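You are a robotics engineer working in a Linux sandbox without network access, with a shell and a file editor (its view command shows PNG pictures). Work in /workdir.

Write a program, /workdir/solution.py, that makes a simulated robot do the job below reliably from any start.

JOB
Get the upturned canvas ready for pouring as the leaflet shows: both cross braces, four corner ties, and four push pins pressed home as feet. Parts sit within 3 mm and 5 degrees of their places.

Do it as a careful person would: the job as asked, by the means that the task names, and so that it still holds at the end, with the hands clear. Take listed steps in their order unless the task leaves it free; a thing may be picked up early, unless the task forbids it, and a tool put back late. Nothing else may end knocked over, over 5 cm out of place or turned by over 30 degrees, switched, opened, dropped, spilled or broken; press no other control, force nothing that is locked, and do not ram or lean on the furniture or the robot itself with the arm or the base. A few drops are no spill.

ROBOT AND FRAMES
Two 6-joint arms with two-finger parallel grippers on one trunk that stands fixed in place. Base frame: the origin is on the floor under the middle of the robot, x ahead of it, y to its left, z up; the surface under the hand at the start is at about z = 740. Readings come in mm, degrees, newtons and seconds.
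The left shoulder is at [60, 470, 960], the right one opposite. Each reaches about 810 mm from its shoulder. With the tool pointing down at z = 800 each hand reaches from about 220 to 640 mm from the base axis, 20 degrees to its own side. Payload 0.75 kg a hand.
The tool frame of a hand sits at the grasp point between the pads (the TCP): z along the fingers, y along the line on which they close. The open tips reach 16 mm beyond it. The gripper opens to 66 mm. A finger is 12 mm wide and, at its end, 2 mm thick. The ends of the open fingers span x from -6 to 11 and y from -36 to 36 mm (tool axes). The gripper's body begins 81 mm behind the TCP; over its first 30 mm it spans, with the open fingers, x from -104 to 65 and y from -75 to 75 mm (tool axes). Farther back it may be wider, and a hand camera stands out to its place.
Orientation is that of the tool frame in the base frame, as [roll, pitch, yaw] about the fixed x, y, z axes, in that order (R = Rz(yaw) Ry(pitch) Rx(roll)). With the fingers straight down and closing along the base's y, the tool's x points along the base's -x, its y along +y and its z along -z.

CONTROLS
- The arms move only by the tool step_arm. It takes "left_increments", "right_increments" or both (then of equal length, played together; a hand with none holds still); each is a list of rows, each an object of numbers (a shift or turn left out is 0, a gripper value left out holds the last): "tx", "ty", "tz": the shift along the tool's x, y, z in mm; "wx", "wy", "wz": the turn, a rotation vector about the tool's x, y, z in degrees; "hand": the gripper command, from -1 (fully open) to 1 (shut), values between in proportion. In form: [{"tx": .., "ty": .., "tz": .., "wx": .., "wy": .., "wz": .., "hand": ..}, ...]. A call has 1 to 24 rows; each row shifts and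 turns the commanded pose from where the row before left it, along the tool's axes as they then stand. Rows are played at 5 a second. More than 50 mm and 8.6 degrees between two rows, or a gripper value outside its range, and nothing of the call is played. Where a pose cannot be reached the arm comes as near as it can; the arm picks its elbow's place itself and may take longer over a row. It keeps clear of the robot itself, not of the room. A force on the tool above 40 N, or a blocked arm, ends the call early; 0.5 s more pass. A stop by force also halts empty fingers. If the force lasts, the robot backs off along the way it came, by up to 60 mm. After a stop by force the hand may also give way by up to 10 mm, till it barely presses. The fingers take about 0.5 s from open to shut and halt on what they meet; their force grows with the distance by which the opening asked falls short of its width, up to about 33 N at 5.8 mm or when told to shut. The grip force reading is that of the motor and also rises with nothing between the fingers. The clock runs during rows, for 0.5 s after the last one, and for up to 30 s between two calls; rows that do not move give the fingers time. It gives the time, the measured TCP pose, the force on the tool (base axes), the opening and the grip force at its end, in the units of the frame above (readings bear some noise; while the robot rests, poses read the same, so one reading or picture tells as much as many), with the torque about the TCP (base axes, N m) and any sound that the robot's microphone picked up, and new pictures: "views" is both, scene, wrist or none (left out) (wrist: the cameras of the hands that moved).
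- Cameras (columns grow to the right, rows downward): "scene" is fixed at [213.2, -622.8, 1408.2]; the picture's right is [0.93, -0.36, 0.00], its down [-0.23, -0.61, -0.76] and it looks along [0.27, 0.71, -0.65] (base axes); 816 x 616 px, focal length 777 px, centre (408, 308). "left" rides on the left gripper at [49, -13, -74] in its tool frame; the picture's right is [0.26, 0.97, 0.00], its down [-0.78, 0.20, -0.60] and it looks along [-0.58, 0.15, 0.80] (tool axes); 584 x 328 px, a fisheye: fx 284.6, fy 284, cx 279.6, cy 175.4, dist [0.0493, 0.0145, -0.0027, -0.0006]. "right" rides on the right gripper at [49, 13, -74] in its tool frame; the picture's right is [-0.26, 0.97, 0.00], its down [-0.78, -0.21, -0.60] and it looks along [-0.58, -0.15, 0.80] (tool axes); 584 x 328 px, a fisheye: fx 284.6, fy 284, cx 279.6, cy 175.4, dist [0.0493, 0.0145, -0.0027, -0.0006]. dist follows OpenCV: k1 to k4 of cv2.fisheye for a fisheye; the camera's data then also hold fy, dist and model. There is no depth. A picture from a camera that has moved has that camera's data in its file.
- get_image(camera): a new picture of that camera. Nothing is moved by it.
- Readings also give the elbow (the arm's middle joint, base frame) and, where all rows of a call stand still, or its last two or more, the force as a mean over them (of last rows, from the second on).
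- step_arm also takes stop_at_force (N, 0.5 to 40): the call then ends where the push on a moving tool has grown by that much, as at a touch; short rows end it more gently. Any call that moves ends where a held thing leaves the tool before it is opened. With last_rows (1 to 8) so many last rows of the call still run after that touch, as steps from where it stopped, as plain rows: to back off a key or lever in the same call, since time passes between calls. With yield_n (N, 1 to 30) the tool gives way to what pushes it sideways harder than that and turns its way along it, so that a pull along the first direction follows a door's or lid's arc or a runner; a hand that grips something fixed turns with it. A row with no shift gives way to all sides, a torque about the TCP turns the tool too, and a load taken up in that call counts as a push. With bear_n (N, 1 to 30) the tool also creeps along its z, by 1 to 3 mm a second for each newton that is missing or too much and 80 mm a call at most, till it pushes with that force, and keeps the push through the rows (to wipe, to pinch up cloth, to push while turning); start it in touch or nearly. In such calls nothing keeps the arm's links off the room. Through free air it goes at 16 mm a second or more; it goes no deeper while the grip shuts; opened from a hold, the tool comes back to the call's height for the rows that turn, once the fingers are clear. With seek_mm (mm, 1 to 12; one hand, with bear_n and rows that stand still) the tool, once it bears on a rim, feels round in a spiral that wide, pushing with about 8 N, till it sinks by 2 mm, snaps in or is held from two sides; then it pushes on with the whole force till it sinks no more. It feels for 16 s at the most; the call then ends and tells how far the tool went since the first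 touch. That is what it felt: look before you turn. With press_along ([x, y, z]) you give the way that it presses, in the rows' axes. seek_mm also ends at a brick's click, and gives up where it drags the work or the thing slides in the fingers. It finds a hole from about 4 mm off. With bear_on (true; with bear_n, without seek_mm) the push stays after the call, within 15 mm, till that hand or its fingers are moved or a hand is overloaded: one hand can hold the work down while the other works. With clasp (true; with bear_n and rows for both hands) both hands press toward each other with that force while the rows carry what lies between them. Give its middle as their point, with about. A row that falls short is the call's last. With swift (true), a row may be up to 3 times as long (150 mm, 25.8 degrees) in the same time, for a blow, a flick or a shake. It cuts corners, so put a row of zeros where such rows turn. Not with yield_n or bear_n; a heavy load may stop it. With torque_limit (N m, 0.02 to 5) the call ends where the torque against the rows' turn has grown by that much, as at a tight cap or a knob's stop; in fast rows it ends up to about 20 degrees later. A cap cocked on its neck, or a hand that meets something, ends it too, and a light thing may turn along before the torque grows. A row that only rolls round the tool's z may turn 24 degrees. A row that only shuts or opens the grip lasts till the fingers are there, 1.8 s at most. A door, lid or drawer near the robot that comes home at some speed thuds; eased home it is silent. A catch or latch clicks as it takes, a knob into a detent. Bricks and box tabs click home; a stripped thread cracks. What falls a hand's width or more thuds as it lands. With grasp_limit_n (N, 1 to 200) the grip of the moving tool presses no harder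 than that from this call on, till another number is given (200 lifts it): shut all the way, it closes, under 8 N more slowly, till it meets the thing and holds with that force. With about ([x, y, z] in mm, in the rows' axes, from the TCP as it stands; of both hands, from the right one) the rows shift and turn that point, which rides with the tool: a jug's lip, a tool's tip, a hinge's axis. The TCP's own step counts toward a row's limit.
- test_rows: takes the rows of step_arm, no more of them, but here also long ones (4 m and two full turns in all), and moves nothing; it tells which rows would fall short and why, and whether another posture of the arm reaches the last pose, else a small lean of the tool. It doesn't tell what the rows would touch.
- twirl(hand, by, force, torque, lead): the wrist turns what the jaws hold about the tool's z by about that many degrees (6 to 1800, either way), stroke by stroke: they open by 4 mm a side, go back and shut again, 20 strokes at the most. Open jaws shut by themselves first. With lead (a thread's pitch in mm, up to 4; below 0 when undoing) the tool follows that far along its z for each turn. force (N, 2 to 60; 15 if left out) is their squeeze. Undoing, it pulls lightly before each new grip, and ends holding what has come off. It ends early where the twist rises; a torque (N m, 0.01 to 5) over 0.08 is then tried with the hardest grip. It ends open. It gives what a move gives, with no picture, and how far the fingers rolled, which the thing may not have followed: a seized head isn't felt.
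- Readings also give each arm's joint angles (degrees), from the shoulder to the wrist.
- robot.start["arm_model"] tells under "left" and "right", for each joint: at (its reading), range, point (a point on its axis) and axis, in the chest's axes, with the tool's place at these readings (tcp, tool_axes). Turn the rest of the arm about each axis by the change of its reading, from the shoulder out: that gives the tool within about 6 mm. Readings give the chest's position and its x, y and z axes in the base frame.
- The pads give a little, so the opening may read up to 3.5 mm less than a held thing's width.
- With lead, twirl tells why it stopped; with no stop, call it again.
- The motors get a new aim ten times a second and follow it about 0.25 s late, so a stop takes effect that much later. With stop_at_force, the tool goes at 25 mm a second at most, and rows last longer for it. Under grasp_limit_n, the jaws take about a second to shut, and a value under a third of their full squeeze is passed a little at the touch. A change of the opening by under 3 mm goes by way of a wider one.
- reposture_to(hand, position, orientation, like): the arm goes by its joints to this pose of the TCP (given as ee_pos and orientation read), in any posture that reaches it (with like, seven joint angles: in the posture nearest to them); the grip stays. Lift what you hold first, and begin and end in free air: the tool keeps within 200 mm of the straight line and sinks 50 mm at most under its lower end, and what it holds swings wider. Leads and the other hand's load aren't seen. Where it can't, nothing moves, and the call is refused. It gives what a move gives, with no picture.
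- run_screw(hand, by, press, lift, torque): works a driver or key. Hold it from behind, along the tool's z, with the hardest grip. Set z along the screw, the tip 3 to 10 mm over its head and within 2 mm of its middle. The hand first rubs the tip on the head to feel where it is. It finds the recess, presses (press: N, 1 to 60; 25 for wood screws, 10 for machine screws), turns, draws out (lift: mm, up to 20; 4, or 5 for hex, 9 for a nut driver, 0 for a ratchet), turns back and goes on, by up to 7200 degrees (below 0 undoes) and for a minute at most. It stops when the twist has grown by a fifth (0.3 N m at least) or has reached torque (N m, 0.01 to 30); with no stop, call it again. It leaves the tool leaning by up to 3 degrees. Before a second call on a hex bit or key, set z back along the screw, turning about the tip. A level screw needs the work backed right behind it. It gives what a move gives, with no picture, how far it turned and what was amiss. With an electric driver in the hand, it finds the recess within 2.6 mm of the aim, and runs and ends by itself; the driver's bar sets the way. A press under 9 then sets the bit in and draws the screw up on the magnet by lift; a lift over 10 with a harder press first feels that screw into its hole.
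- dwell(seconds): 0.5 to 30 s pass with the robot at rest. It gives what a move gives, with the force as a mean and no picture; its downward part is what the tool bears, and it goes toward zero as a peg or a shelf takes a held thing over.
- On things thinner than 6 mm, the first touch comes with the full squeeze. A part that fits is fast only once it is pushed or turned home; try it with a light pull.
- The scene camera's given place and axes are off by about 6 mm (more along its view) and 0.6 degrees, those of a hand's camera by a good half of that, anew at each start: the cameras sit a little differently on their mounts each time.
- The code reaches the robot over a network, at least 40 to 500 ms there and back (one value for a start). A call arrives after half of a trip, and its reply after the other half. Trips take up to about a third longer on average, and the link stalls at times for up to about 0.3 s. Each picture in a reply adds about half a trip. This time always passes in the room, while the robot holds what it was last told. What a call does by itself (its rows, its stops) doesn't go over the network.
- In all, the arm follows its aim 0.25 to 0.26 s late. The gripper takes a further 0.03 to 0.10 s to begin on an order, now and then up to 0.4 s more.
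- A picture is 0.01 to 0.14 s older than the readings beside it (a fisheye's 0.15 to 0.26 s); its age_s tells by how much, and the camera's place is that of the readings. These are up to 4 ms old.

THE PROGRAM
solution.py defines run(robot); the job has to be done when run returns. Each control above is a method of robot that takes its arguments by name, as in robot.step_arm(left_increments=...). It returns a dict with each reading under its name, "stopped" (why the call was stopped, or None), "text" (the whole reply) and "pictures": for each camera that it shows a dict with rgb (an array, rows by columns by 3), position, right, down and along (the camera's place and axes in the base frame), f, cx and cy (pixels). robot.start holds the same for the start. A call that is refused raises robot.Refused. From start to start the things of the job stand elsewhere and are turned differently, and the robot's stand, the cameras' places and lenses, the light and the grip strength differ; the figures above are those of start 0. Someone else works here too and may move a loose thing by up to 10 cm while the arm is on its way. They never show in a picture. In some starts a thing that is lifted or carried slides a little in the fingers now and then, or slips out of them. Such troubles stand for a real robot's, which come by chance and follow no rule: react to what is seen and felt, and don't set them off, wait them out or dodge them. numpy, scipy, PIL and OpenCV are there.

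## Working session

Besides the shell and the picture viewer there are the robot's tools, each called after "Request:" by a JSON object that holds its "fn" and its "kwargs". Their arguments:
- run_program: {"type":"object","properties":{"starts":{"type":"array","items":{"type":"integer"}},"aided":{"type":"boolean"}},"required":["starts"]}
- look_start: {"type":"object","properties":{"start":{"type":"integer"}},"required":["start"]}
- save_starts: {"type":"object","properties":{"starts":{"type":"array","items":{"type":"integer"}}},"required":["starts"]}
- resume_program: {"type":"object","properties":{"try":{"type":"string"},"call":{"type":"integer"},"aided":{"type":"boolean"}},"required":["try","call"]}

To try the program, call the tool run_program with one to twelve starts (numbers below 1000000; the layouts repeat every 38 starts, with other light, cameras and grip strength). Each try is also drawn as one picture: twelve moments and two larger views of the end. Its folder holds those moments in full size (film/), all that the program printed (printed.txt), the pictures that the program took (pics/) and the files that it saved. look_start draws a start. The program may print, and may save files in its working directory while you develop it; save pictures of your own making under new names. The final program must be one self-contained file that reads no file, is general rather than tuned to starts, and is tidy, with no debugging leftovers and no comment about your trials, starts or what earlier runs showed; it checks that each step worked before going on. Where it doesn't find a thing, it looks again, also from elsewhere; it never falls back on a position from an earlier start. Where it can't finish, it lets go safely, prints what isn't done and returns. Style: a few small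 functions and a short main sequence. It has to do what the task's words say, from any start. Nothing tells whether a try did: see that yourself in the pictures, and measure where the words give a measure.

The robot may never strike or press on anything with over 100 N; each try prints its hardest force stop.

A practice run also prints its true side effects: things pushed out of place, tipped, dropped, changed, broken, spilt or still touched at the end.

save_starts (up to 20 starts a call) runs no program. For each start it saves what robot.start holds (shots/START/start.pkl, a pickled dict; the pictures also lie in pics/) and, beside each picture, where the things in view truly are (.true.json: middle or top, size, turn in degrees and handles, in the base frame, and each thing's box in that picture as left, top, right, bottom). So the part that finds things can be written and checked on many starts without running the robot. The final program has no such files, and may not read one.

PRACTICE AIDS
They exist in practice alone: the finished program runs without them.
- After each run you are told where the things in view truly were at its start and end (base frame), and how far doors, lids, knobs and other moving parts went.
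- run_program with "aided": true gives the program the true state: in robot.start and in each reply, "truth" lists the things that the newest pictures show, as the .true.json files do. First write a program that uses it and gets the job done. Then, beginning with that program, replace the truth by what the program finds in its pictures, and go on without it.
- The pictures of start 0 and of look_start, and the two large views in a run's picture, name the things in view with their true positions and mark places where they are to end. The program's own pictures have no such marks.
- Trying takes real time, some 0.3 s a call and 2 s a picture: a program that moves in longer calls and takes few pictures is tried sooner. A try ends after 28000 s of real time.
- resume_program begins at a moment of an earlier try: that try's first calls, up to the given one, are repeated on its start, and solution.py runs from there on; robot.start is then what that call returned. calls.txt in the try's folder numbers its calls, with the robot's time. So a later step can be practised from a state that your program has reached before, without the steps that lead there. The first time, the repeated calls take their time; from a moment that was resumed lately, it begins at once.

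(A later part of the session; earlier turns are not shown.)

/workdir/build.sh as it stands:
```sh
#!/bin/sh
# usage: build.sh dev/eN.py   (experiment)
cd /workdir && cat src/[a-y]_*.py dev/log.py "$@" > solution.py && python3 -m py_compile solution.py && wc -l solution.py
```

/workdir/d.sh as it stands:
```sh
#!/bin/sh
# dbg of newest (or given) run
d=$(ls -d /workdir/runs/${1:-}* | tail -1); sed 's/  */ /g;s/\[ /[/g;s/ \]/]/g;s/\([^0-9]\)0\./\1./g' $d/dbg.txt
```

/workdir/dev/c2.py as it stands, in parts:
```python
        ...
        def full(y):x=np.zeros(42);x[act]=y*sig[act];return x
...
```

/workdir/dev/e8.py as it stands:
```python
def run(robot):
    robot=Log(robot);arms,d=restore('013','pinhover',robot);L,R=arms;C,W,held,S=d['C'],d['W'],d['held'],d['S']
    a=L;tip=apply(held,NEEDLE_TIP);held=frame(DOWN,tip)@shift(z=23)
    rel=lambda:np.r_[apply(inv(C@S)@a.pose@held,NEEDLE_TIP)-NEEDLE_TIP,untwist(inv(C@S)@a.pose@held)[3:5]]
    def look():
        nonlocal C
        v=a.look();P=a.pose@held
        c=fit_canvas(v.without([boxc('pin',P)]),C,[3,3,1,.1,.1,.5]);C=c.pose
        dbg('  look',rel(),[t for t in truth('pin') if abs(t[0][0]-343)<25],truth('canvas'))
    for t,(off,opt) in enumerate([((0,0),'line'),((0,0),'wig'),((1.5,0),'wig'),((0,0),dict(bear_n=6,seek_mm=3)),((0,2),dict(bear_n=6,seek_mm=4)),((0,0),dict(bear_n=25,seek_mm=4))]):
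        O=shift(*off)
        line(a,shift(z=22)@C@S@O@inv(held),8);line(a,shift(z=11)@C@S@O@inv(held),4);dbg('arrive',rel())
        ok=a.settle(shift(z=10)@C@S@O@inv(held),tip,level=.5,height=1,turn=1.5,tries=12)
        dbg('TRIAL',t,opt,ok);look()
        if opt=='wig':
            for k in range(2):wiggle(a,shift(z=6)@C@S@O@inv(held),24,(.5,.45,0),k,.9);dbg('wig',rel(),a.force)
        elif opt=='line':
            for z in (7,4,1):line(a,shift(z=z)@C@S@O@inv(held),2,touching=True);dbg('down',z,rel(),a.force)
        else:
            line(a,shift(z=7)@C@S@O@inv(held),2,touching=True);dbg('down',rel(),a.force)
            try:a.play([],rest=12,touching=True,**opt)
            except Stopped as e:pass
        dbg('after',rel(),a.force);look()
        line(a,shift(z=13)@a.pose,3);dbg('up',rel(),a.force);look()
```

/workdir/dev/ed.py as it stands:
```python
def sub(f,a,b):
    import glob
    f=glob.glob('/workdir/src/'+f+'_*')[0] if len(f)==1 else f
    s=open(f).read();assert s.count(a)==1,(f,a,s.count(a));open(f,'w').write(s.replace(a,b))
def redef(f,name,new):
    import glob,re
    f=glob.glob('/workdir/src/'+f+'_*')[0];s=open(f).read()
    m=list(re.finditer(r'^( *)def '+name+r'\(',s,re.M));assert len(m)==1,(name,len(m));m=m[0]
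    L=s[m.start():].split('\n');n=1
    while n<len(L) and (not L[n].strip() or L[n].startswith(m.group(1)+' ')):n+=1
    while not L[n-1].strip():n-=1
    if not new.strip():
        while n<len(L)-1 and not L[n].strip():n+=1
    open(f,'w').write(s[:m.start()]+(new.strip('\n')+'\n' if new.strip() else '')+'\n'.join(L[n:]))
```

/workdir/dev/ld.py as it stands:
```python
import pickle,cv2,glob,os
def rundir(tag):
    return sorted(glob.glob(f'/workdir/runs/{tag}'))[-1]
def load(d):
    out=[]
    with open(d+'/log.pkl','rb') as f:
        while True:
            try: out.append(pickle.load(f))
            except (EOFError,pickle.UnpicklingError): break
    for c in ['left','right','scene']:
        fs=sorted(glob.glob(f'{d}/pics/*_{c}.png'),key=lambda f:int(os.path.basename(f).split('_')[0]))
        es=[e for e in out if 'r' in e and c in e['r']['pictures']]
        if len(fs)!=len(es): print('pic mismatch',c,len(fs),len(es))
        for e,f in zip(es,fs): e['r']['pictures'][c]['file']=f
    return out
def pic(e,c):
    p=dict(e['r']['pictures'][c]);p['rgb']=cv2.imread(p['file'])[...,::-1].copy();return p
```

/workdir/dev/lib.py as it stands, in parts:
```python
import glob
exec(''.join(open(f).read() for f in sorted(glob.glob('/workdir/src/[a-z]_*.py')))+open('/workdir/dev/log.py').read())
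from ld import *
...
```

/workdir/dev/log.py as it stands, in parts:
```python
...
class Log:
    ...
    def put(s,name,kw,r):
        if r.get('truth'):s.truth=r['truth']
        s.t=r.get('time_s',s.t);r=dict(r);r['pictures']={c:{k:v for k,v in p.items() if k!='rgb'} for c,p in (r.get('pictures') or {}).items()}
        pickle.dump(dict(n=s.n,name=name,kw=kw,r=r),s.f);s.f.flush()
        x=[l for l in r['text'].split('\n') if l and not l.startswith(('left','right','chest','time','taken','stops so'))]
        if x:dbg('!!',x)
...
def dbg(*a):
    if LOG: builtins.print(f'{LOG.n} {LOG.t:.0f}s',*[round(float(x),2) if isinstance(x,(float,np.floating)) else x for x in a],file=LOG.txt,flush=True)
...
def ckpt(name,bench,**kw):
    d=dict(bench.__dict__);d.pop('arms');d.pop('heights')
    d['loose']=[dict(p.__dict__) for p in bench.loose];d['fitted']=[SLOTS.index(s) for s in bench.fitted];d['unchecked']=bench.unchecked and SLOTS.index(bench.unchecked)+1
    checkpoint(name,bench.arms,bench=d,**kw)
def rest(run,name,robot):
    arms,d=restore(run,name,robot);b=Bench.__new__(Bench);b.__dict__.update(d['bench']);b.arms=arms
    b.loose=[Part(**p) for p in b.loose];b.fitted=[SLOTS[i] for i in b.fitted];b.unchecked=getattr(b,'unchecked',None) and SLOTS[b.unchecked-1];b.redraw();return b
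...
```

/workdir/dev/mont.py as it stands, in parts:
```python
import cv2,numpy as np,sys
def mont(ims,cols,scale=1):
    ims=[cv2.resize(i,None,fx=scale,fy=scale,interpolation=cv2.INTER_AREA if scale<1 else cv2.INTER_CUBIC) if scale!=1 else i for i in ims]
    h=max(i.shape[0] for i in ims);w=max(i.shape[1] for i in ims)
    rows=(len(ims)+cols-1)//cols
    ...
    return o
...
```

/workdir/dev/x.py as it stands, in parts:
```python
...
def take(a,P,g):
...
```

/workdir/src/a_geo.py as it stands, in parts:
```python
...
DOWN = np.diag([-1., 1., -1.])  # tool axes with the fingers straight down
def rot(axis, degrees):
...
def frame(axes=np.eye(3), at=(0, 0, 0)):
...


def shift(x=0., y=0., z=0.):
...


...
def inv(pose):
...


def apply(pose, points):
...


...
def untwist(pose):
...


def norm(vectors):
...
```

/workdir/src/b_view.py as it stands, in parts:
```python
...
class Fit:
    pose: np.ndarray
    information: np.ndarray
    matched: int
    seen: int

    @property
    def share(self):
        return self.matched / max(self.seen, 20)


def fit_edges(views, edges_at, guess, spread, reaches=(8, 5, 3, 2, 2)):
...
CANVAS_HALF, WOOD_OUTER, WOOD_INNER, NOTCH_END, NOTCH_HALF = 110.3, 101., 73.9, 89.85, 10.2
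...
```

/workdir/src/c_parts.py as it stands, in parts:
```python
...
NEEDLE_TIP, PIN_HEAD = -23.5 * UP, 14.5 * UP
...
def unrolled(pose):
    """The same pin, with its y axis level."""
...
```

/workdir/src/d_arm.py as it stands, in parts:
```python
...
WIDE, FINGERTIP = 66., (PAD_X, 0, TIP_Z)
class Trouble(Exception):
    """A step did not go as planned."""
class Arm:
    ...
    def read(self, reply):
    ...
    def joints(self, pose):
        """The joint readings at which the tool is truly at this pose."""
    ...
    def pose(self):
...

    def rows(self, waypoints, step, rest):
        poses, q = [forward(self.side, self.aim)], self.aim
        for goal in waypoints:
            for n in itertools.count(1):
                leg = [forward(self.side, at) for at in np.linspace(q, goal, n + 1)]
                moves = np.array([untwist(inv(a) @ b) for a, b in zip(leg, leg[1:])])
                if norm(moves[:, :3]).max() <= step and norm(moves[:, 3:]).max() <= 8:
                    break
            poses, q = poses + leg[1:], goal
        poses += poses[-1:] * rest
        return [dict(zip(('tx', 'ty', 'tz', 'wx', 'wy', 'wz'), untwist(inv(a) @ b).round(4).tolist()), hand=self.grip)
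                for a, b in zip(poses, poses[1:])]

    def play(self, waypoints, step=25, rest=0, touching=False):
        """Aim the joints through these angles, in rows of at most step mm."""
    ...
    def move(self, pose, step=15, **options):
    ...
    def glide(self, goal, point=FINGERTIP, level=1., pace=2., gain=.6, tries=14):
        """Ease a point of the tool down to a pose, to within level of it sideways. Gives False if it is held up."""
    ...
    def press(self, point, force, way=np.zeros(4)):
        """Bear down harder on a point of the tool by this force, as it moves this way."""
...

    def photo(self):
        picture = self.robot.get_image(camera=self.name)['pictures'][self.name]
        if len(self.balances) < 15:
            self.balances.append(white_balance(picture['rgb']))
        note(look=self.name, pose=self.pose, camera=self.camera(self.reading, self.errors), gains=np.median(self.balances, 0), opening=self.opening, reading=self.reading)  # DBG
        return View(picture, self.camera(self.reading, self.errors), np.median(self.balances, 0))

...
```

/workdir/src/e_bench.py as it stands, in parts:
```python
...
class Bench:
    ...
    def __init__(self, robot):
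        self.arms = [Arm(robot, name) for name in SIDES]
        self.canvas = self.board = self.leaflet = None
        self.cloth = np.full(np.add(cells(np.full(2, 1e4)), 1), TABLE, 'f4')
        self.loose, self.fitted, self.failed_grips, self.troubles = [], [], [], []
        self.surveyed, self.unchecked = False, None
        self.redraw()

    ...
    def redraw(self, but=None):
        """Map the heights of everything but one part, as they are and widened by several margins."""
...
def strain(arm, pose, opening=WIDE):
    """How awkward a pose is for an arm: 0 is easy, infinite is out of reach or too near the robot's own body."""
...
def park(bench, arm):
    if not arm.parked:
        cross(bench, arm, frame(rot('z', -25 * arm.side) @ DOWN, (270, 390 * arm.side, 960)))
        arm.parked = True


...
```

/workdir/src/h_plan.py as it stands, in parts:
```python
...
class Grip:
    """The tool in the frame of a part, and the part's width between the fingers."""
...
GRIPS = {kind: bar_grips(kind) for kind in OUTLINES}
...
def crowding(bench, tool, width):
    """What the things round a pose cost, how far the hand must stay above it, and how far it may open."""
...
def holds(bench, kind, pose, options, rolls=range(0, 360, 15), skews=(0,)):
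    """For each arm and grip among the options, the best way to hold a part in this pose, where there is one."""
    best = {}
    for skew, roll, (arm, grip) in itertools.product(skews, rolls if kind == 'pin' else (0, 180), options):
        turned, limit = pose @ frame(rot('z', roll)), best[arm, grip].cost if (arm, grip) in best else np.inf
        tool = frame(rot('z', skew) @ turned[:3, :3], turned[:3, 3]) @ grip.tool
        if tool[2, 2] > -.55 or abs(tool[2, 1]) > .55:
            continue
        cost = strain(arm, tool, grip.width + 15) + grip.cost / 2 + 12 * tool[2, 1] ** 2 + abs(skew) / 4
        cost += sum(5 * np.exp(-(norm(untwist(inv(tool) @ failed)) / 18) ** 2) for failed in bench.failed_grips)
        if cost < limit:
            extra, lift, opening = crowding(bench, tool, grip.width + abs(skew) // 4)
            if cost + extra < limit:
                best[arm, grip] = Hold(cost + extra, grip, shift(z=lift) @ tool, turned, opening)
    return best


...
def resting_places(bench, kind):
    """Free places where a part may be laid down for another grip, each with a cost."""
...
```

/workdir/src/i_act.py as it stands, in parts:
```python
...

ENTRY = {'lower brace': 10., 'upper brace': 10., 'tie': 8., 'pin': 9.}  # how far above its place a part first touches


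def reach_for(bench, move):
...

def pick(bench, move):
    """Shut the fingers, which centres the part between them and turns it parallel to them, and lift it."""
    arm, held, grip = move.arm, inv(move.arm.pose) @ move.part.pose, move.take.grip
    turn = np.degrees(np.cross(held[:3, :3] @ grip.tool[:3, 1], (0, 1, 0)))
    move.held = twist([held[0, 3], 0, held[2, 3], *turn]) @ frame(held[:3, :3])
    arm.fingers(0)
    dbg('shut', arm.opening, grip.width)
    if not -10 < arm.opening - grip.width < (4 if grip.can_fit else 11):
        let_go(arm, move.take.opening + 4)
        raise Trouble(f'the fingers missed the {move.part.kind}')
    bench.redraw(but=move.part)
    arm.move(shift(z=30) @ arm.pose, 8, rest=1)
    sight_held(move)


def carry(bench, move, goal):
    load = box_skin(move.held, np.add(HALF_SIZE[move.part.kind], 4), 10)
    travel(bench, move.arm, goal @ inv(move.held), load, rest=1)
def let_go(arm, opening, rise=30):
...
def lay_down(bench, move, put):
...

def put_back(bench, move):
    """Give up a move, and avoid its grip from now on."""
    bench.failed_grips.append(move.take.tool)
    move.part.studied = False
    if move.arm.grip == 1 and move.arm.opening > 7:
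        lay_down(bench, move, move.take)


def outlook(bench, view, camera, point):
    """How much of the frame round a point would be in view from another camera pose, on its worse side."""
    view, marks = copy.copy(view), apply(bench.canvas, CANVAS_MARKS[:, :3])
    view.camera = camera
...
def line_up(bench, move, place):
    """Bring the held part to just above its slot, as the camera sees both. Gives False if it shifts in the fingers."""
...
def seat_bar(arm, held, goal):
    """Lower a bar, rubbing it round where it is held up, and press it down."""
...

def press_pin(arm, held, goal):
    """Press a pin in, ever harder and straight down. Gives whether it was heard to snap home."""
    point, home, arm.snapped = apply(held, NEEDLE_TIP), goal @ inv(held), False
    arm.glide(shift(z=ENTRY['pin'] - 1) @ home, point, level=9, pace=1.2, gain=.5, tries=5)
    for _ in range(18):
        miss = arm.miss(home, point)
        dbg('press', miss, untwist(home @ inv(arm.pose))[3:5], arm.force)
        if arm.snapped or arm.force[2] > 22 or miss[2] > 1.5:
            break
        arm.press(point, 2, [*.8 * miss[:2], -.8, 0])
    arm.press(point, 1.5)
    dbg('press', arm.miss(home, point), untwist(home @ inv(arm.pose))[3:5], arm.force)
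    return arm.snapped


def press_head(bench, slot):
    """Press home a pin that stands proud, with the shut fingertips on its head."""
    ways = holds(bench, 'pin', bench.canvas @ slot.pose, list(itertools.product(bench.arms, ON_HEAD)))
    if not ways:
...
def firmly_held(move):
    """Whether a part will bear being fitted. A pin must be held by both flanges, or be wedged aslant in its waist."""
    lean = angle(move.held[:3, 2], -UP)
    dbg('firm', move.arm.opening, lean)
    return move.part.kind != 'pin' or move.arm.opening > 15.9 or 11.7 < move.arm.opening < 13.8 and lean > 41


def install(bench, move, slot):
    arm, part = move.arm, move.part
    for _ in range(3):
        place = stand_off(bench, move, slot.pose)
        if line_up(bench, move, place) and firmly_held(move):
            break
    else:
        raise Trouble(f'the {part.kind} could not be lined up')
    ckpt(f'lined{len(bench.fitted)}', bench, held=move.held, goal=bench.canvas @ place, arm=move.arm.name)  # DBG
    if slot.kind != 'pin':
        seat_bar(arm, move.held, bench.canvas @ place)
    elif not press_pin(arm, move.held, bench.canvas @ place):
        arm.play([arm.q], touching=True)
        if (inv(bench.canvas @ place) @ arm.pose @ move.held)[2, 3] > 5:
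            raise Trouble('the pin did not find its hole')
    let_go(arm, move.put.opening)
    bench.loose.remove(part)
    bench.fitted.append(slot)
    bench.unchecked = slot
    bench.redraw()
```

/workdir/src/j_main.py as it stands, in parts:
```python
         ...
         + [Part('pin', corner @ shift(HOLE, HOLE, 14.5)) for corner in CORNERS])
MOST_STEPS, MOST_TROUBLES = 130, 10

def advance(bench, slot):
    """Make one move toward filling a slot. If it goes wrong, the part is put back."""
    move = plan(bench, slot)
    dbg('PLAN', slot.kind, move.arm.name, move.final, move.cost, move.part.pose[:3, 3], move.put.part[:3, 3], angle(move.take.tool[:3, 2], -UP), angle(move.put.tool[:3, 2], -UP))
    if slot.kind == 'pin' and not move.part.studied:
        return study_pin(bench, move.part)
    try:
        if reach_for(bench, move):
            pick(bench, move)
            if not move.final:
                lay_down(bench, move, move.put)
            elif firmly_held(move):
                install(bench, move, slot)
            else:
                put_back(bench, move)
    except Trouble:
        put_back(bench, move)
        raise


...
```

```bash
cd /workdir && for x in "22 490 545" "22 590 705" "15 440 460" "15 865 883" "17 395 414" "17 510 530"; do set -- $x; echo "== $1"; ./d.sh 025_start$1 | awk -v a=$2 -v b=$3 '$1>=a && $1<=b' | grep -E "held|firm|shut|PLAN|press|CHECK|!!|canvas| at " | cut -c1-120 | awk '{$2="";print}' | head -24; done
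```

```text
== 22
490  held 16.5 91 .97 [.55 .06 -.32 .62 3.49 -.]
490  firm 16.5 53.69
493  held 16.5 89 .95 [-.86 -.29 .44 -.06 .61 .01]
493  canvas 156 .89 [-.26 .03 -.69 .13 .02 -.45]
501  held 13.2 66 .7 [1.51 -.22 -4.73 -1.73 2.08 .01]
501  canvas 114 .82 [.53 -.29 .05 -.01 .01 .]
503  held 13.2 59 .63 [-.12 -.06 -.09 .34 .94 .01]
503  canvas 160 .84 [.18 -.07 .34 -.2 .03 .17]
513  held 13.2 60 .64 [.17 -.02 .03 .24 .21 -.]
513  canvas 119 .79 [-.18 -.52 -.12 -.02 . -.14]
515  firm 13.2 57.33
520  press [1.04 -.07 -9.21 .33] [-.19 .93] [-4. 1.6 2.3]
521  press [.89 .87 -8.92 .22] [.22 .91] [-1.6 1.6 4.9]
522  press [-.22 .94 -8.7 .12] [.14 1.25] [-2.2 2. 6.3]
523  press [-.54 1.18 -8.47 .02] [.04 1.26] [-.1 . 10.3]
524  press [-.74 1.17 -6.93 .15] [-.53 1.69] [-2. .9 10.9]
525  press [-.7 .99 -6.49 -.03] [-.67 1.41] [.3 .7 11.9]
526  press [-.66 .57 -6.3 .08] [-1.01 1.08] [-.4 .6 14.2]
527  press [-.88 .23 -5.98 .15] [-1.08 1.32] [1.1 -1.3 17.2]
528  press [-.27 -.98 -4.86 .06] [-1.63 1.] [-1.7 1.4 18.7]
529  press [-.36 -1.3 -3. .09] [-1.51 1.11] [-1. 1.5 20.7]
530  press [-.71 -2.57 1.16 -.19] [-1.51 .89] [2.2 .1 18.5]
531  press [-.69 -2.3 3.09 -.36] [-.91 .69] [-1.1 2.4 22.5]
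532  press [-.74 -2.08 3.44 -.34] [-.7 .74] [-.1 .3 24.3]
== 22
598  PLAN pin left True 1.94 [481.27 45.1 779.87] [478.13 47.74 778.5] 19.29 20.0
604  PLAN pin left True 1.86 [481.05 43.76 780.67] [478.13 47.74 778.5] 20.34 20.0
619  at [.18 -.6 .96 -.18] [-2.1 3.8 1.1]
620  shut 16.0 18
622  held 16.0 57 .92 [.44 .23 1.22 -.14 1.52 -.]
622  firm 16.0 19.45
624  held 16.0 56 .9 [.11 .11 -.35 .13 .08 -.]
624  canvas 19 .08 [-.55 -.05 .14 -. -.01 1.77]
626  held 16.0 58 .94 [-.01 .01 .08 -.02 .09 -.]
640  TROUBLE the canvas is no longer where it was seen
667  PLAN pin left True 2.35 [482. 42.24 779.29] [481.22 47.08 778.5] 49.03 50.0
672  PLAN pin left True 2.46 [482.58 41.86 779.08] [481.22 47.08 778.5] 49.84 50.0
682  at [.86 -.57 -.09 .09] [-2.1 2.2 1.9]
683  shut 12.5 18
685  held 12.5 49 .64 [.85 -.08 .12 -1. -1.54 -6.]
685  firm 12.5 50.96
687  held 12.5 42 .75 [-9.19 1.57 -3.03 1.21 30.46 -.07]
687  canvas 20 .1 [.65 .46 .78 .01 .04 .48]
689  held 12.2 41 .76 [.3 .06 -1.88 .49 -.16 .]
703  TROUBLE the canvas is no longer where it was seen
== 15
441  canvas 92 .95 [-.21 -.1 .04 -.02 .04 -.06]
441  CHECK pin 168 .99 [.28 .1 -.04 -.37 1.28 .] TRUE [1. . .] t1
441  PLAN pin left False 9.72 [550.36 234.27 754.22] [313.07 12.95 772.57] 13.31 11.95
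446  PLAN pin left False 9.72 [551.04 234.34 753.72] [313.07 12.95 772.57] 12.46 11.95
456  at [-.2 -.6 .88 .16] [-2.4 1.9 2.2]
457  shut 11.0 18
459  held 11.0 78 .81 [.25 -.12 -.64 -.42 -1.05 -.]
460  !! ['stopped in row 12 (left hand): the held thing left the tool; the commanded pose is now the measured one']
460  TROUBLE stopped in row 12 (left hand): the held thing left the tool; the commanded pose is now the measured one
== 15
866  held 11.0 68 .71 [.26 .24 -.08 -.78 -.4 -.]
866  canvas 103 .91 [.15 .51 -.15 .01 . -.02]
866  firm 11.0 49.55
869  held 11.0 68 .71 [-.36 -.09 -.29 .82 .11 -.]
869  canvas 179 .87 [-.48 -.77 -.37 .03 .02 .12]
880  held 11.0 77 .8 [.13 . . .12 .09 .]
880  canvas 125 .78 [.3 .12 -.23 .02 .02 .12]
882  firm 11.0 49.66
883  !! ['stopped in row 19 (left hand): the held thing left the tool; the commanded pose is now the measured one']
883  TROUBLE stopped in row 19 (left hand): the held thing left the tool; the commanded pose is now the measured on
== 17
398  at [-.36 -.22 -.77 .03] [.6 .7 1.9]
399  shut 12.6 18
401  held 12.2 50 .66 [1.87 .25 -.19 -.02 -1.56 -.]
401  firm 12.2 53.42
403  held 12.2 58 .74 [-.55 .78 -1.52 2.64 -2.55 .02]
== 17
512  PLAN pin left False 16.52 [606.75 148.22 754.24] [373.48 128.08 754.5] 30.03 20.0
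526  at [.62 .81 3.21 .32] [-.2 -.2 .4]
527  shut .0 29
```

```bash
cd /workdir/dev && python3 pins3.py 023 024 025; python3 - <<'E'
from lib import *
for d in sorted(glob.glob('/workdir/runs/02[2-5]_start*')):
    try:txt=open(d+'/dbg.txt').read()
    except Exception:continue
    if 'left the tool' not in txt:continue
    E=[e for e in load(d) if 'r' in e]
    for i,e in enumerate(E):
        if 'left the tool' in (e['r'].get('stopped') or ''):
            h='left' if 'left hand' in e['r']['stopped'] else 'right'
            S=[x for x in E[max(0,i-25):i+3] if x['name']=='step_arm']
            print(d[-11:],e['n'],[x['r'][h+'_width'] for x in S[-8:]],S[-4]['r'][h+'_gripper_force'])
E
```

```text
11.0 n 1 tilts 2 bad [(10.9, 50, 34, 0, (3.9, 2), '024/33', '728')]
12.0 n 15 tilts 110111019900102 bad [(12.2, 40, 28, 0, (7.7, 91), '024/33', '501'), (12.2, 40, 31, 0, (4.4, 91), '024/34', '914')]
12.5 n 25 tilts 0992092094990101199920920 bad [(12.3, 35, 29, 0, (99, 99), '024/33', '609'), (12.3, 40, 32, 0, (1.9, 91), '024/33', '811'), (12.4, 35, 31, 0, (9.3, 91), '024/25', '534'), (12.5, 35, 30, 0, (99, 99), '024/7', '552'), (12.5, 40, 19, 1, (1.3, 4), '024/7', '1081'), (12.5, 40, 28, 0, (11.2, 91), '024/13', '666'), (12.5, 40, 32, 0, (3.3, 91), '024/18', '636'), (12.5, 52, 18, 1, (2.6, 1), '025/11', '561'), (12.6, 40, 32, 0, (99, 99), '024/29', '439'), (12.6, 40, 36, 0, (90.2, 91), '024/34', '827'), (12.6, 45, 33, 0, (60.0, 91), '024/29', '676'), (12.7, 40, 34, 0, (61.9, 47), '024/13', '385')]
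13.0 n 26 tilts 91210020101100010121010105 bad [(12.8, 40, 32, 0, (10.4, 100), '024/7', '452'), (13.2, 57, 24, 0, (3.3, 5), '025/22', '520')]
13.5 n 6 tilts 110191 bad [(13.4, 54, 25, 0, (99, 99), '025/19', '951')]
15.5 n 1 tilts 2 bad []
16.0 n 2 tilts 21 bad []
16.5 n 22 tilts 1004121311144344010342 bad [(16.4, 40, 16, 1, (0.9, 4), '024/6', '446'), (16.5, 40, 16, 1, (1.0, 4), '024/22', '644'), (16.5, 40, 16, 1, (2.4, 4), '024/22', '415'), (16.5, 40, 34, 0, (4.1, 3), '024/7', '929'), (16.5, 40, 34, 0, (4.2, 4), '024/7', '665'), (16.5, 45, 17, 0, (3.3, 4), '025/7', '625'), (16.6, 40, 16, 1, (2.2, 4), '024/29', '936')]
17.0 n 2 tilts 30 bad [(16.8, 40, 33, 0, (183.8, 0), '024/7', '1173')]
/022_start0 653 [25.8, 11.0, 11.0, 11.0, 0.0, 0.0, 0.0, 66.1] 25.4
024_start22 563 [15.5, 15.5, 15.5, 15.5, 15.2, 0.0, 0.0, 8.0] 33.4
024_start25 402 [33.0, 11.2, 11.2, 11.2, 11.3, 0.0, 0.0, 8.0] 0.0
024_start29 117 [34.9, 34.9, 34.9, 18.7, 0.0, 0.0, 0.0, 7.9] 25.7
025_start12 322 [32.8, 32.8, 32.8, 12.3, 12.1, 0.0, 0.0, 7.9] 32.2
025_start12 839 [33.0, 33.0, 33.0, 16.5, 16.5, 0.0, 0.0, 7.9] 31.8
025_start15 460 [33.1, 33.1, 33.1, 11.0, 11.0, 0.0, 0.0, 7.9] 32.9
025_start15 883 [11.0, 11.0, 11.0, 11.0, 11.0, 0.0, 0.0, 7.9] 33.0
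025_start22 73 [35.0, 35.0, 35.0, 19.0, 19.0, 0.0, 0.0, 8.0] 33.3
025_start31 417 [32.5, 32.5, 32.5, 12.8, 12.8, 0.0, 0.0, 7.9] 32.8
```

```bash
cd /workdir/dev && cat > pins4.py <<'E'
import glob,re,sys,numpy as np,cv2
im=np.full((620,1300,3),255,'u1')
for d in sorted(sum((glob.glob(f'/workdir/runs/{r}_start*') for r in sys.argv[1:]),[])):
    try:L=open(d+'/dbg.txt').read().split('\n')
    except Exception: continue
    op=0;i=0
    while i<len(L):
        w=L[i].split()
        if len(w)>3 and w[2]=='held' and w[3]!='up':op=float(w[3])
        if len(w)>3 and w[2]=='press':
            j=i;P=[];snap=0
            while j<len(L) and ' CHECK ' not in L[j] and 'TROUBLE' not in L[j]:
                if ' press ' in L[j]:
                    g=re.findall(r'\[([^\]]*)\]',L[j]);f=lambda s:0. if s in('.','-.') else float(s)
                    P.append((f(g[0].split()[2]),f(g[-1].split()[2])))
                snap|='snap' in L[j];j+=1
            P=np.array(P);x0=0 if op<14.5 else 650
            pts=np.c_[x0+40+(P[:,0]+12)*35,580-P[:,1]*16].astype('i4')
            cv2.polylines(im,[pts],False,(0,150,0) if snap else (0,0,255),1,cv2.LINE_AA);i=j
        i+=1
for x0 in (0,650):
    for z in range(-12,5,2):cv2.putText(im,str(z),(x0+30+(z+12)*35,610),0,.5,0)
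    for f in range(0,36,5):cv2.putText(im,str(f),(x0,585-f*16),0,.5,0)
cv2.imwrite('/workdir/tmp/a.jpg',im)
E
python3 pins4.py 023 024 025
```

```text
(no output)
```

View /workdir/tmp/a.jpg

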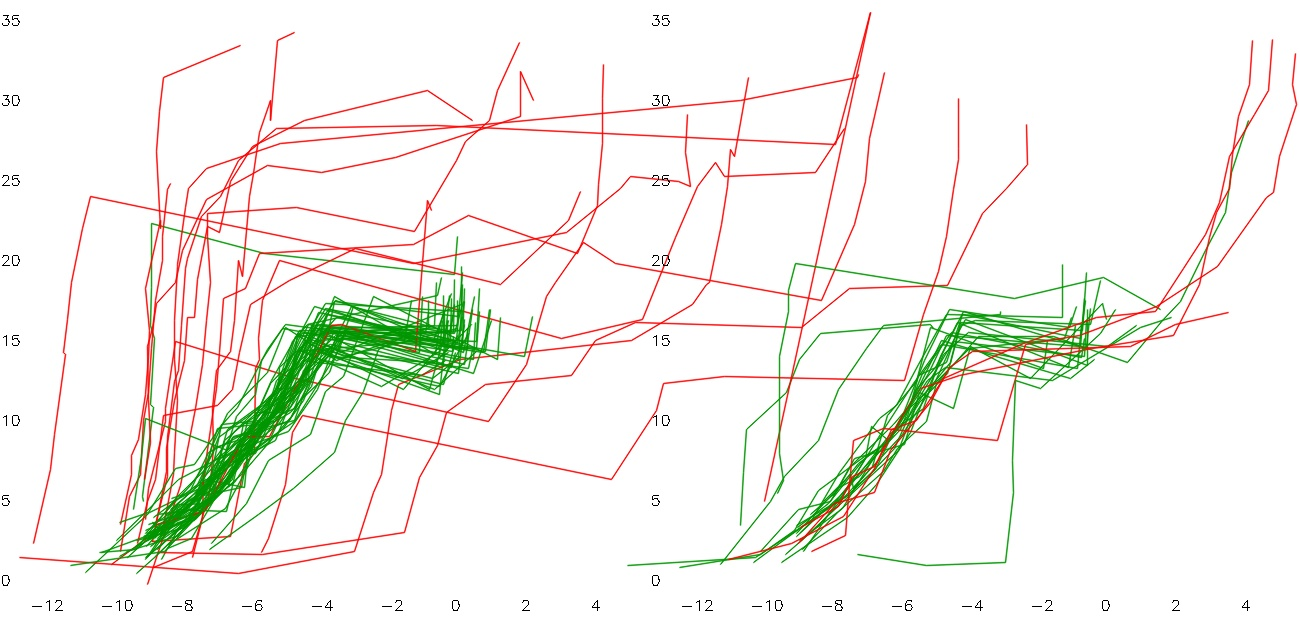

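```bash
cd /workdir && for x in "9 180 207" "14 0 135"; do set -- $x; echo "== $1"; ./d.sh 025_start$1 | awk -v a=$2 -v b=$3 '$1>=a && $1<=b' | grep -E "held|shut|PLAN|down|CHECK|!!|canvas| at |lined| cal |sight| bar " | cut -c1-120 | awk '{$2="";print}' | head -34; done; cd dev; python3 ov.py 025_start14 68,120,124 3 0,0,584,328 1
```

```text
== 9
187  held 19.0 118 .89 [-.09 .05 .14 .33 .05 .07]
187  canvas 112 .91 [.41 -.23 1.42 -.05 -.02 .06]
187  lined [.23 -1.13 2.3 .02] [-.75 -.3]
198  down [.8 .28 2.89 .11 .36 .09] [-2. .8 9.3]
204  canvas 218 .95 [-.85 .59 -1.04 .13 .06 -.09]
207  canvas 226 .93 [-.11 .13 .54 -.01 -.01 .05]
207  CHECK tie 319 1.0 [3.58 .37 7.58 -.04 .09 .23] TRUE [2. -2. 8.5] t0
== 14
36  cal [446.44 -7.78 764. . . .62] 34.76 17
36  TROUBLE the canvas was not seen well enough
70  cal [460.22 13.71 764. . . -.85] 1.77 16
91  bar upper brace .95 .92 [434.97 191.3 750.43] [-. -.01] 0
91  bar upper brace .94 .49 [435.29 142.9 750.55] [-. .01] 0
91  bar tie .88 .94 [407.68 -199.4 751.19] [. -.01] 90
91  bar tie .88 .96 [459.38 -199.42 751.54] [.01 .] 90
91  bar tie .88 .97 [511.34 -199.42 750.97] [.01 -.01] 90
91  bar tie .77 .97 [337.81 -211.48 750.98] [-. .] 75
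115  bar upper brace .99 .78 [435. 192.11 750.9] [. .03] 0
115  bar upper brace .98 .6 [434.87 143.44 749.94] [-.01 .02] 0
115  bar tie .94 .77 [408.25 -199.88 749.86] [. -.01] 90
115  bar tie .94 .91 [510.98 -199.71 750.46] [.03 -.] 87
115  bar tie .91 .8 [338.18 -211.81 749.88] [.01 -.01] 75
115  bar tie .91 .84 [459.17 -199.34 751.01] [.02 -.01] 93
115  PLAN lower brace left True 22.52 [434.87 143.44 749.94] [459.78 13.66 759.] 1.35 .0
117  sight lower brace 161 .99 [-1.59 .18 1.31 -4.78 -.25 .49]
120  sight lower brace 123 .77 [-1.47 -.1 1.89 3.37 .73 .28]
123  at [.6 -1.03 -.03 .14] [-2.1 1.6 1.6]
124  shut .0 20.0
```

View /workdir/tmp/a.jpg

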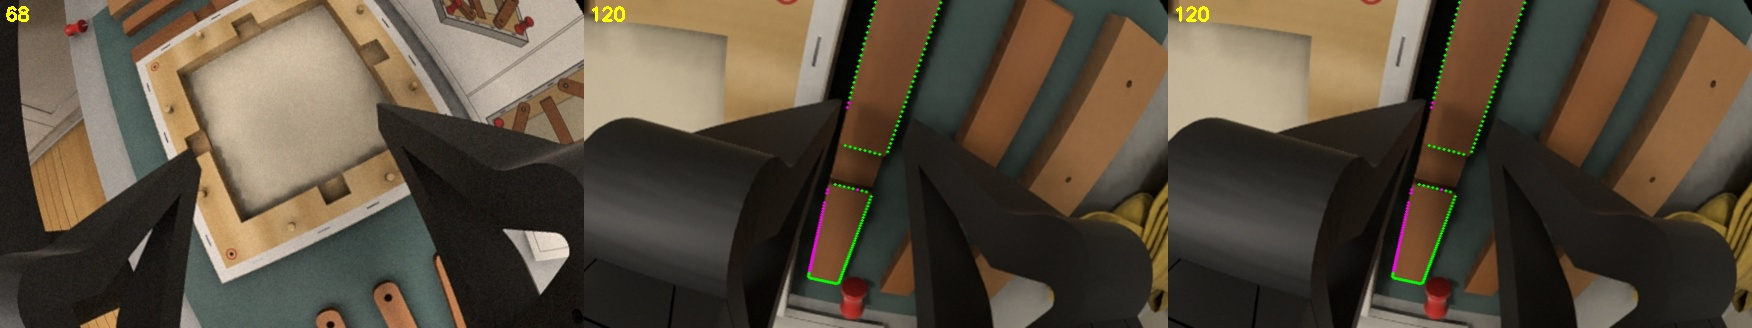

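```bash
cd /workdir/dev && cat > pins5.py <<'E'
import glob,re,sys,numpy as np
G=[];R=[]
for d in sorted(sum((glob.glob(f'/workdir/runs/{r}_start*') for r in sys.argv[1:]),[])):
    try:L=open(d+'/dbg.txt').read().split('\n')
    except Exception: continue
    op=0;i=0
    while i<len(L):
        w=L[i].split()
        if len(w)>3 and w[2]=='held' and w[3]!='up':op=float(w[3])
        if len(w)>3 and w[2]=='press':
            j=i;P=[];snap=0
            while j<len(L) and ' CHECK ' not in L[j] and 'TROUBLE' not in L[j]:
                if ' press ' in L[j] and not snap:
                    g=re.findall(r'\[([^\]]*)\]',L[j]);f=lambda s:0. if s in('.','-.') else float(s)
                    P.append((f(g[0].split()[2]),f(g[-1].split()[2])))
                snap|='snap' in L[j];j+=1
            P=np.array(P);ex=P[:,1]-2.7*P[:,0];k=np.argmax(P[:,1]>11) if P[:,1].max()>11 else len(P)
            rise=ex-np.minimum.accumulate(ex)
            (G if snap else R).append((round(rise[:k+1].max(),1),round(rise.max(),1),round(min(ex[:k+1]),1),op));i=j
        i+=1
G=np.array(G);print(np.sort(G[:,0])[-14:],np.sort(G[:,1])[-14:],np.sort(G[:,2])[:10]);print([tuple(map(float,r)) for r in sorted(R)])
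E
python3 pins5.py 023 024 025
```

```text
[ 2.6  2.6  2.6  2.6  2.7  2.8  2.9  4.   4.3  4.8  5.6  5.7  9.4 10.7] [ 3.5  3.5  3.5  3.5  3.6  3.7  4.   4.2  4.8  5.   5.9 10.7 13.  16.8] [ 9.1 17.7 20.6 22.3 22.4 22.5 22.6 22.6 22.7 22.7]
[(1.3, 2.0, 23.7, 16.5), (1.3, 12.2, 25.3, 16.5), (1.7, 8.0, 24.6, 16.5), (1.7, 8.5, 23.7, 12.0), (4.3, 4.3, 7.3, 12.2), (4.7, 12.7, 30.7, 12.8), (5.3, 7.3, 17.4, 16.8), (5.5, 13.4, -5.4, 12.5), (6.0, 6.2, 27.2, 13.2), (6.2, 24.6, 29.7, 12.6), (6.7, 16.6, 26.5, 12.4), (7.0, 9.9, 9.9, 12.2), (7.1, 19.6, 25.8, 12.6), (7.8, 19.2, 28.0, 13.4), (8.3, 17.2, 26.1, 12.6), (8.5, 13.5, 20.4, 12.5), (8.7, 9.4, 28.1, 12.5), (8.8, 13.8, 22.0, 12.3), (9.3, 17.3, 35.2, 12.3), (9.5, 25.3, 22.4, 12.7), (9.6, 18.6, 23.8, 10.9)]
```

```bash
cd /workdir/dev && python3 - <<'E'
from ed import *
sub('d','''    def rows(self''','''    @property
    def loaded(self):
        return self.grip == 1 and self.opening > 7

    def rows(self''')
sub('d','''    def photo(self):''','''    def wait(self, seconds):
        self.read(self.robot.dwell(seconds=seconds))

    def photo(self):''')
sub('e','(270, 390 * arm.side, 960)','(290, 510 * arm.side, 960)')
sub('e',"frame(rot('z', -25 * arm.side) @ DOWN,","frame(DOWN,")
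sub('h','''        cost += sum(5 * np.exp(-(norm(untwist(inv(tool) @ failed)) / 18) ** 2) for failed in bench.failed_grips)
''','''        cost += sum(5 * np.exp(-(norm(untwist(inv(tool) @ failed.tool)) / 18) ** 2) + .7 * (failed.grip is grip)
                    for failed in bench.failed_holds)
''')
sub('e','self.failed_grips','self.failed_holds')
sub('i','''def pick(bench, move):''','''def in_holder(bench, kind, pose):
    return kind == 'pin' and pose[2, 2] > .9 and abs(apply(inv(bench.canvas), pose[:3, 3])[:2]).max() > CANVAS_HALF


def draw_out(arm):
    """Ease a pin out of the holder by a steady pull, too light to lift the board. Gives whether it came out."""
    start, waits = arm.pose, 0
    for _ in range(60):
        miss = arm.miss(start, FINGERTIP)
        dbg('draw', miss, arm.force, arm.opening)
        if miss[2] < -14 or waits == 16:
            break
        if arm.force[2] > -7.5:
            arm.press(FINGERTIP, -2, [*.8 * miss[:2], 0, 0])
        if arm.force[2] < -6.5:
            arm.wait(30)
            waits += 1
    return arm.force[2] > -7.5 and miss[2] < -10


def pick(bench, move):''')
sub('i','''    bench.redraw(but=move.part)
    arm.move(shift(z=30) @ arm.pose, 8, rest=1)
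''','''    bench.redraw(but=move.part)
    lifted = shift(z=30) @ arm.pose
    if in_holder(bench, move.part.kind, move.part.pose) and not draw_out(arm):
        let_go(arm, move.take.opening)
        raise Trouble('a pin is stuck in the holder')
    arm.move(lifted, 8, rest=1)
''')
redef('i','put_back','''def put_back(bench, move):
    """Give up a move, and avoid its grip from now on. A pin from the holder is laid on a free place instead."""
    bench.failed_holds.append(move.take)
    move.part.studied, puts = False, []
    if not move.arm.loaded:
        return
    if in_holder(bench, move.part.kind, move.take.part):
        options = [(move.arm, Grip(inv(move.held), move.take.grip.width))]
        puts = [put for _, pose in resting_places(bench, 'pin') for put in holds(bench, 'pin', pose, options, (0, 180)).values()]
    lay_down(bench, move, min(puts, key=lambda put: put.cost, default=move.take))
''')
redef('i','press_pin','''def press_pin(arm, held, goal):
    """Press a pin straight in, ever harder, till it snaps home. Its hole gives like a spring, which bare wood doesn't."""
    point, home, least, arm.snapped = apply(held, NEEDLE_TIP), goal @ inv(held), np.inf, False
    arm.glide(shift(z=ENTRY['pin'] - 1) @ home, point, level=9, pace=1.2, gain=.5, tries=5)
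    for _ in range(20):
        miss, force = arm.miss(home, point), arm.force[2]
        dbg('press', miss, untwist(home @ inv(arm.pose))[3:5], arm.force)
        if arm.snapped or force > 22 or miss[2] > (1.5 if arm.loaded else 4):
            break
        excess = force - HOLE_STIFFNESS * miss[2]
        least = min(least, excess)
        if arm.loaded and (excess > least + 4.5 if miss[2] < -4.5 else force < 5):
            arm.play([arm.q], touching=True)
            raise Trouble('the pin did not find its hole')
        arm.press(point, 2, [*.8 * miss[:2], -.8, 0])
    arm.press(point, 1.5)
    dbg('press', arm.miss(home, point), untwist(home @ inv(arm.pose))[3:5], arm.force)
''')
sub('i',"first touches\n","first touches\nHOLE_STIFFNESS = 2.7  # N per mm that a pin goes in\n")
sub('i','11.7 < move.arm.opening < 13.8 and lean > 41','move.arm.opening < 13.8 and 42 < lean < 57')
sub('i','''        if line_up(bench, move, place) and firmly_held(move):
            break
''','''        if not firmly_held(move):
            raise Trouble(f'the {part.kind} sits badly in the fingers')
        if line_up(bench, move, place):
            break
''')
sub('i','''    if slot.kind != 'pin':
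        seat_bar(arm, move.held, bench.canvas @ place)
    elif not press_pin(arm, move.held, bench.canvas @ place):
        arm.play([arm.q], touching=True)
        if (inv(bench.canvas @ place) @ arm.pose @ move.held)[2, 3] > 5:
            raise Trouble('the pin did not find its hole')
''','''    seat = press_pin if slot.kind == 'pin' else seat_bar
    seat(arm, move.held, bench.canvas @ place)
''')
sub('j','MOST_STEPS, MOST_TROUBLES = 130, 10','MOST_STEPS, MOST_TROUBLES = 150, 14')
sub('/workdir/dev/log.py',"d.pop('heights')","d.pop('heights');d['failed_holds']=[]")
sub('/workdir/dev/log.py',"b.arms=arms","b.arms=arms;b.failed_holds=[]")
E
cd ..; ./build.sh; cd dev; python3 ov.py 024_start25 56,58 2 0,0,584,328 1.5; cat why.py
```

```text
1734 solution.py
from lib import *
import sys
ims=[]
for a in sys.argv[1:]:
    run,ck,kind=a.split(':');b=rest(run,ck,None);part=[p for p in b.loose if p.kind==kind][0];b.redraw(but=part);R=[]
    pose=unrolled(part.pose) if kind=='pin' else part.pose
    for skew,roll,arm,g in itertools.product((0,-14,14) if kind=='pin' else (0,),range(0,360,10) if kind=='pin' else (0,180),b.arms,GRIPS[kind]):
        t=pose@frame(rot('z',roll));tool=frame(rot('z',skew)@t[:3,:3],t[:3,3])@g.tool
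        if tool[2,2]>-.55 or abs(tool[2,1])>.55:continue
        s=strain(arm,tool,36)
        if s==np.inf:continue
        H=hand_points(g.width+4);P=apply(tool,H);f=H[:,2]>-30
        d=np.where(f,1.3-(P[:,2]-b.heights[0][cells(P)]),3-(P[:,2]-b.heights[2][cells(P)]));i=d.argmax()
        R.append((round(float(d[i]),1),arm.name,g.width,skew,round(float(s),1),str(tool[:3,2].round(2)),str(H[i].round()),str(P[i].round())))
    print(a,part.pose[:3,3],len(R))
    for r in sorted(R)[:3]:print(*r)
    im=cv2.applyColorMap(np.clip((b.heights[0]-740)*4,0,255).astype('u1').T[::-1,::-1].copy(),cv2.COLORMAP_JET);ims.append(im)
cv2.imwrite('../tmp/a.jpg',mont(ims,3))
```

View /workdir/tmp/a.jpg

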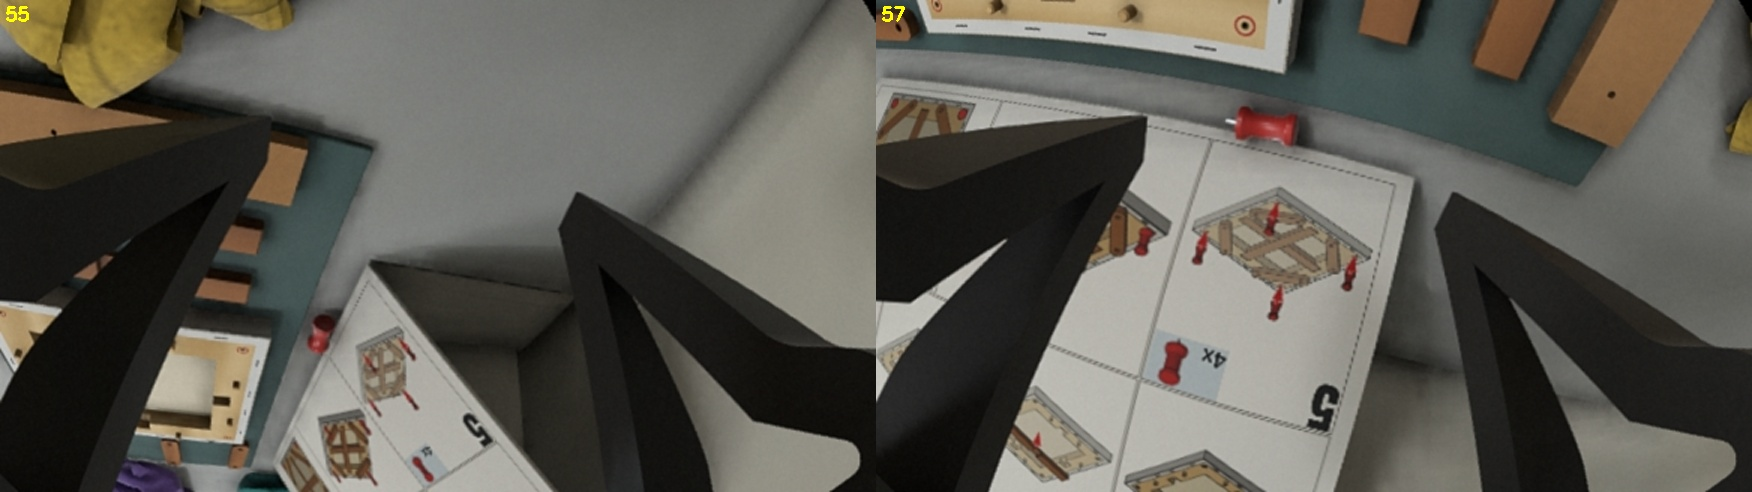

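```bash
cd /workdir/dev && sed -i 's/(0,-14,14) if/(0,-14,14,-26,26) if/; s/\[:3\]:print/[:5]:print/' why.py && python3 why.py 024_start25:0_59:pin 024_start25:6_374:pin 024_start25:9_699:pin; python3 - <<'E'
from lib import *
b=rest('024_start25','6_374',None);part=[p for p in b.loose if p.kind=='pin'][0];b.redraw(but=part);arm=b.arms[0]
print(arm.errors[:6])
pose=unrolled(part.pose)
for g in GRIPS['pin'][-2:]:
  for skew in (0,-14,-26):
    for roll in range(0,360,10):
        t=pose@frame(rot('z',roll));tool=frame(rot('z',skew)@t[:3,:3],t[:3,3])@g.tool
        if tool[2,2]>-.45 or tool[0,2]<.4:continue
        print(skew,roll,tool[:3,2],tool[:3,0],arm.joints(tool).round(),round(strain(arm,tool,44),1),np.array(crowding(b,tool,29+abs(skew)//4)))
E
```

```text
024_start25:0_59:pin [635.62  58.09 748.01] 35
0.2 left 29 -14 11.1 [ 0.63 -0.12 -0.77] [-15.  18. -19.] [596.  46. 765.]
3.5 left 29 -26 5.0 [ 0.59 -0.25 -0.77] [-13.  30. -12.] [596.  41. 762.]
3.5 left 29 -26 6.0 [ 0.59 -0.25 -0.77] [ 18. -30. -12.] [596.  41. 762.]
5.0 left 18 26 7.1 [ 0.45 -0.5  -0.74] [ -2. -13.  16.] [649.  63. 744.]
5.0 left 18 26 8.0 [ 0.45 -0.5  -0.74] [ 7. 13. 16.] [649.  63. 744.]
024_start25:6_374:pin [635.56  57.9  748.33] 37
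3.8 left 29 -26 5.7 [ 0.61 -0.21 -0.77] [-13.  30. -12.] [596.  40. 761.]
3.8 left 29 -26 7.0 [ 0.61 -0.21 -0.77] [ 18. -30. -12.] [596.  40. 761.]
5.7 left 18 14 6.7 [ 0.46 -0.51 -0.73] [-6. 17.  6.] [618.  59. 742.]
5.7 left 18 14 7.2 [ 0.46 -0.51 -0.73] [ 11. -17.   6.] [618.  59. 742.]
6.5 left 18 14 6.5 [ 0.46 -0.58 -0.67] [ 11. -17.   6.] [619.  59. 741.]
024_start25:9_699:pin [635.67  57.37 747.56] 25
9.7 left 18 0 6.2 [ 0.41 -0.67 -0.62] [ 11. -17.   6.] [621.  63. 738.]
10.1 left 18 0 6.8 [ 0.39 -0.73 -0.56] [ 12. -19.   2.] [619.  66. 737.]
11.7 left 18 0 6.4 [ 0.41 -0.67 -0.62] [-106.   24.  -98.] [601. 206. 737.]
12.4 left 18 26 6.7 [ 0.45 -0.55 -0.71] [ 15.  35. -36.] [589.  55. 784.]
12.4 left 18 26 7.3 [ 0.45 -0.55 -0.71] [-10. -35. -36.] [589.  55. 784.]
[ 0.5  -0.24  0.42 -0.46 -1.31  1.09]
0 300 [ 0.86  0.09 -0.5 ] [-0.5  -0.04 -0.87] [-48.  76.  35.  69.  50. -94.] inf [  inf 34.92 33.  ]
0 310 [ 0.76  0.08 -0.64] [-0.64 -0.05 -0.77] [-46.  79.  24.  49.  54. -75.] inf [ inf 15.4 33. ]
0 320 [ 0.64  0.07 -0.77] [-0.76 -0.07 -0.64] [-44.  82.  13.  34.  63. -60.] inf [ 4.85  0.   37.  ]
0 330 [ 0.5   0.06 -0.87] [-0.86 -0.08 -0.5 ] [-42.  80.  13.  24.  70. -53.] inf [ 0.37  0.   44.  ]
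-14 300 [ 0.86 -0.12 -0.5 ] [-0.49  0.08 -0.87] [ -45.   67.   55.   85.   32. -104.] 4.2 [  inf 35.11 36.  ]
-14 310 [ 0.76 -0.1  -0.64] [-0.63  0.1  -0.77] [-44.  67.  48.  55.  34. -74.] 5.8 [  inf 15.58 36.  ]
-14 320 [ 0.64 -0.08 -0.77] [-0.76  0.12 -0.64] [-42.  72.  33.  31.  46. -50.] inf [11.17  2.07 47.  ]
-14 330 [ 0.5  -0.06 -0.87] [-0.86  0.13 -0.5 ] [-40.  80.  13.  18.  64. -37.] inf [ 0.38  0.   47.  ]
-26 300 [ 0.81 -0.3  -0.5 ] [-0.46  0.18 -0.87] [ -41.   63.   64.  107.   20. -118.] 5.1 [  inf 15.66 39.  ]
-26 310 [ 0.72 -0.26 -0.64] [-0.6   0.23 -0.77] [-40.  63.  56.  53.  21. -65.] 5.0 [  inf 10.53 39.  ]
-26 320 [ 0.61 -0.21 -0.77] [-0.72  0.27 -0.64] [-40.  67.  43.  23.  35. -35.] 7.0 [  inf  5.59 39.  ]
-26 330 [ 0.47 -0.16 -0.87] [-0.81  0.31 -0.5 ] [-39.  80.  13.  11.  60. -22.] inf [ 2.05  0.   43.  ]
0 300 [ 0.86  0.09 -0.5 ] [0.5  0.04 0.87] [-48.  77.  36.  69.  50.  85.] inf [  inf 54.41 33.  ]
0 310 [ 0.76  0.08 -0.64] [0.64 0.05 0.77] [-47.  78.  26.  50.  53. 104.] inf [inf 27. 33.]
0 320 [ 0.64  0.07 -0.77] [0.76 0.07 0.64] [-45.  82.  13.  35.  63. 119.] inf [ 4.85  0.   37.  ]
0 330 [ 0.5   0.06 -0.87] [0.86 0.08 0.5 ] [-43.  80.  13.  24.  70. 126.] inf [ 0.37  0.   44.  ]
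-14 300 [ 0.86 -0.12 -0.5 ] [ 0.49 -0.08  0.87] [-45.  67.  56.  86.  32.  74.] 4.3 [  inf 54.45 36.  ]
-14 310 [ 0.76 -0.1  -0.64] [ 0.63 -0.1   0.77] [-44.  67.  49.  56.  34. 104.] 5.3 [  inf 27.04 36.  ]
-14 320 [ 0.64 -0.08 -0.77] [ 0.76 -0.12  0.64] [-42.  71.  36.  32.  45. 128.] inf [11.17  2.07 47.  ]
-14 330 [ 0.5  -0.06 -0.87] [ 0.86 -0.13  0.5 ] [-41.  80.  13.  18.  64. 142.] inf [ 0.38  0.   47.  ]
-26 300 [ 0.81 -0.3  -0.5 ] [ 0.46 -0.18  0.87] [-41.  63.  64. 109.  20.  60.] 5.0 [  inf 36.95 39.  ]
-26 310 [ 0.72 -0.26 -0.64] [ 0.6  -0.23  0.77] [-40.  63.  58.  56.  20. 113.] 5.1 [  inf 10.53 39.  ]
-26 320 [ 0.61 -0.21 -0.77] [ 0.72 -0.27  0.64] [-40.  66.  46.  24.  34. 144.] 5.7 [  inf  5.59 39.  ]
-26 330 [ 0.47 -0.16 -0.87] [ 0.81 -0.31  0.5 ] [-39.  80.  13.  11.  60. 158.] inf [ 2.05  0.   43.  ]
```

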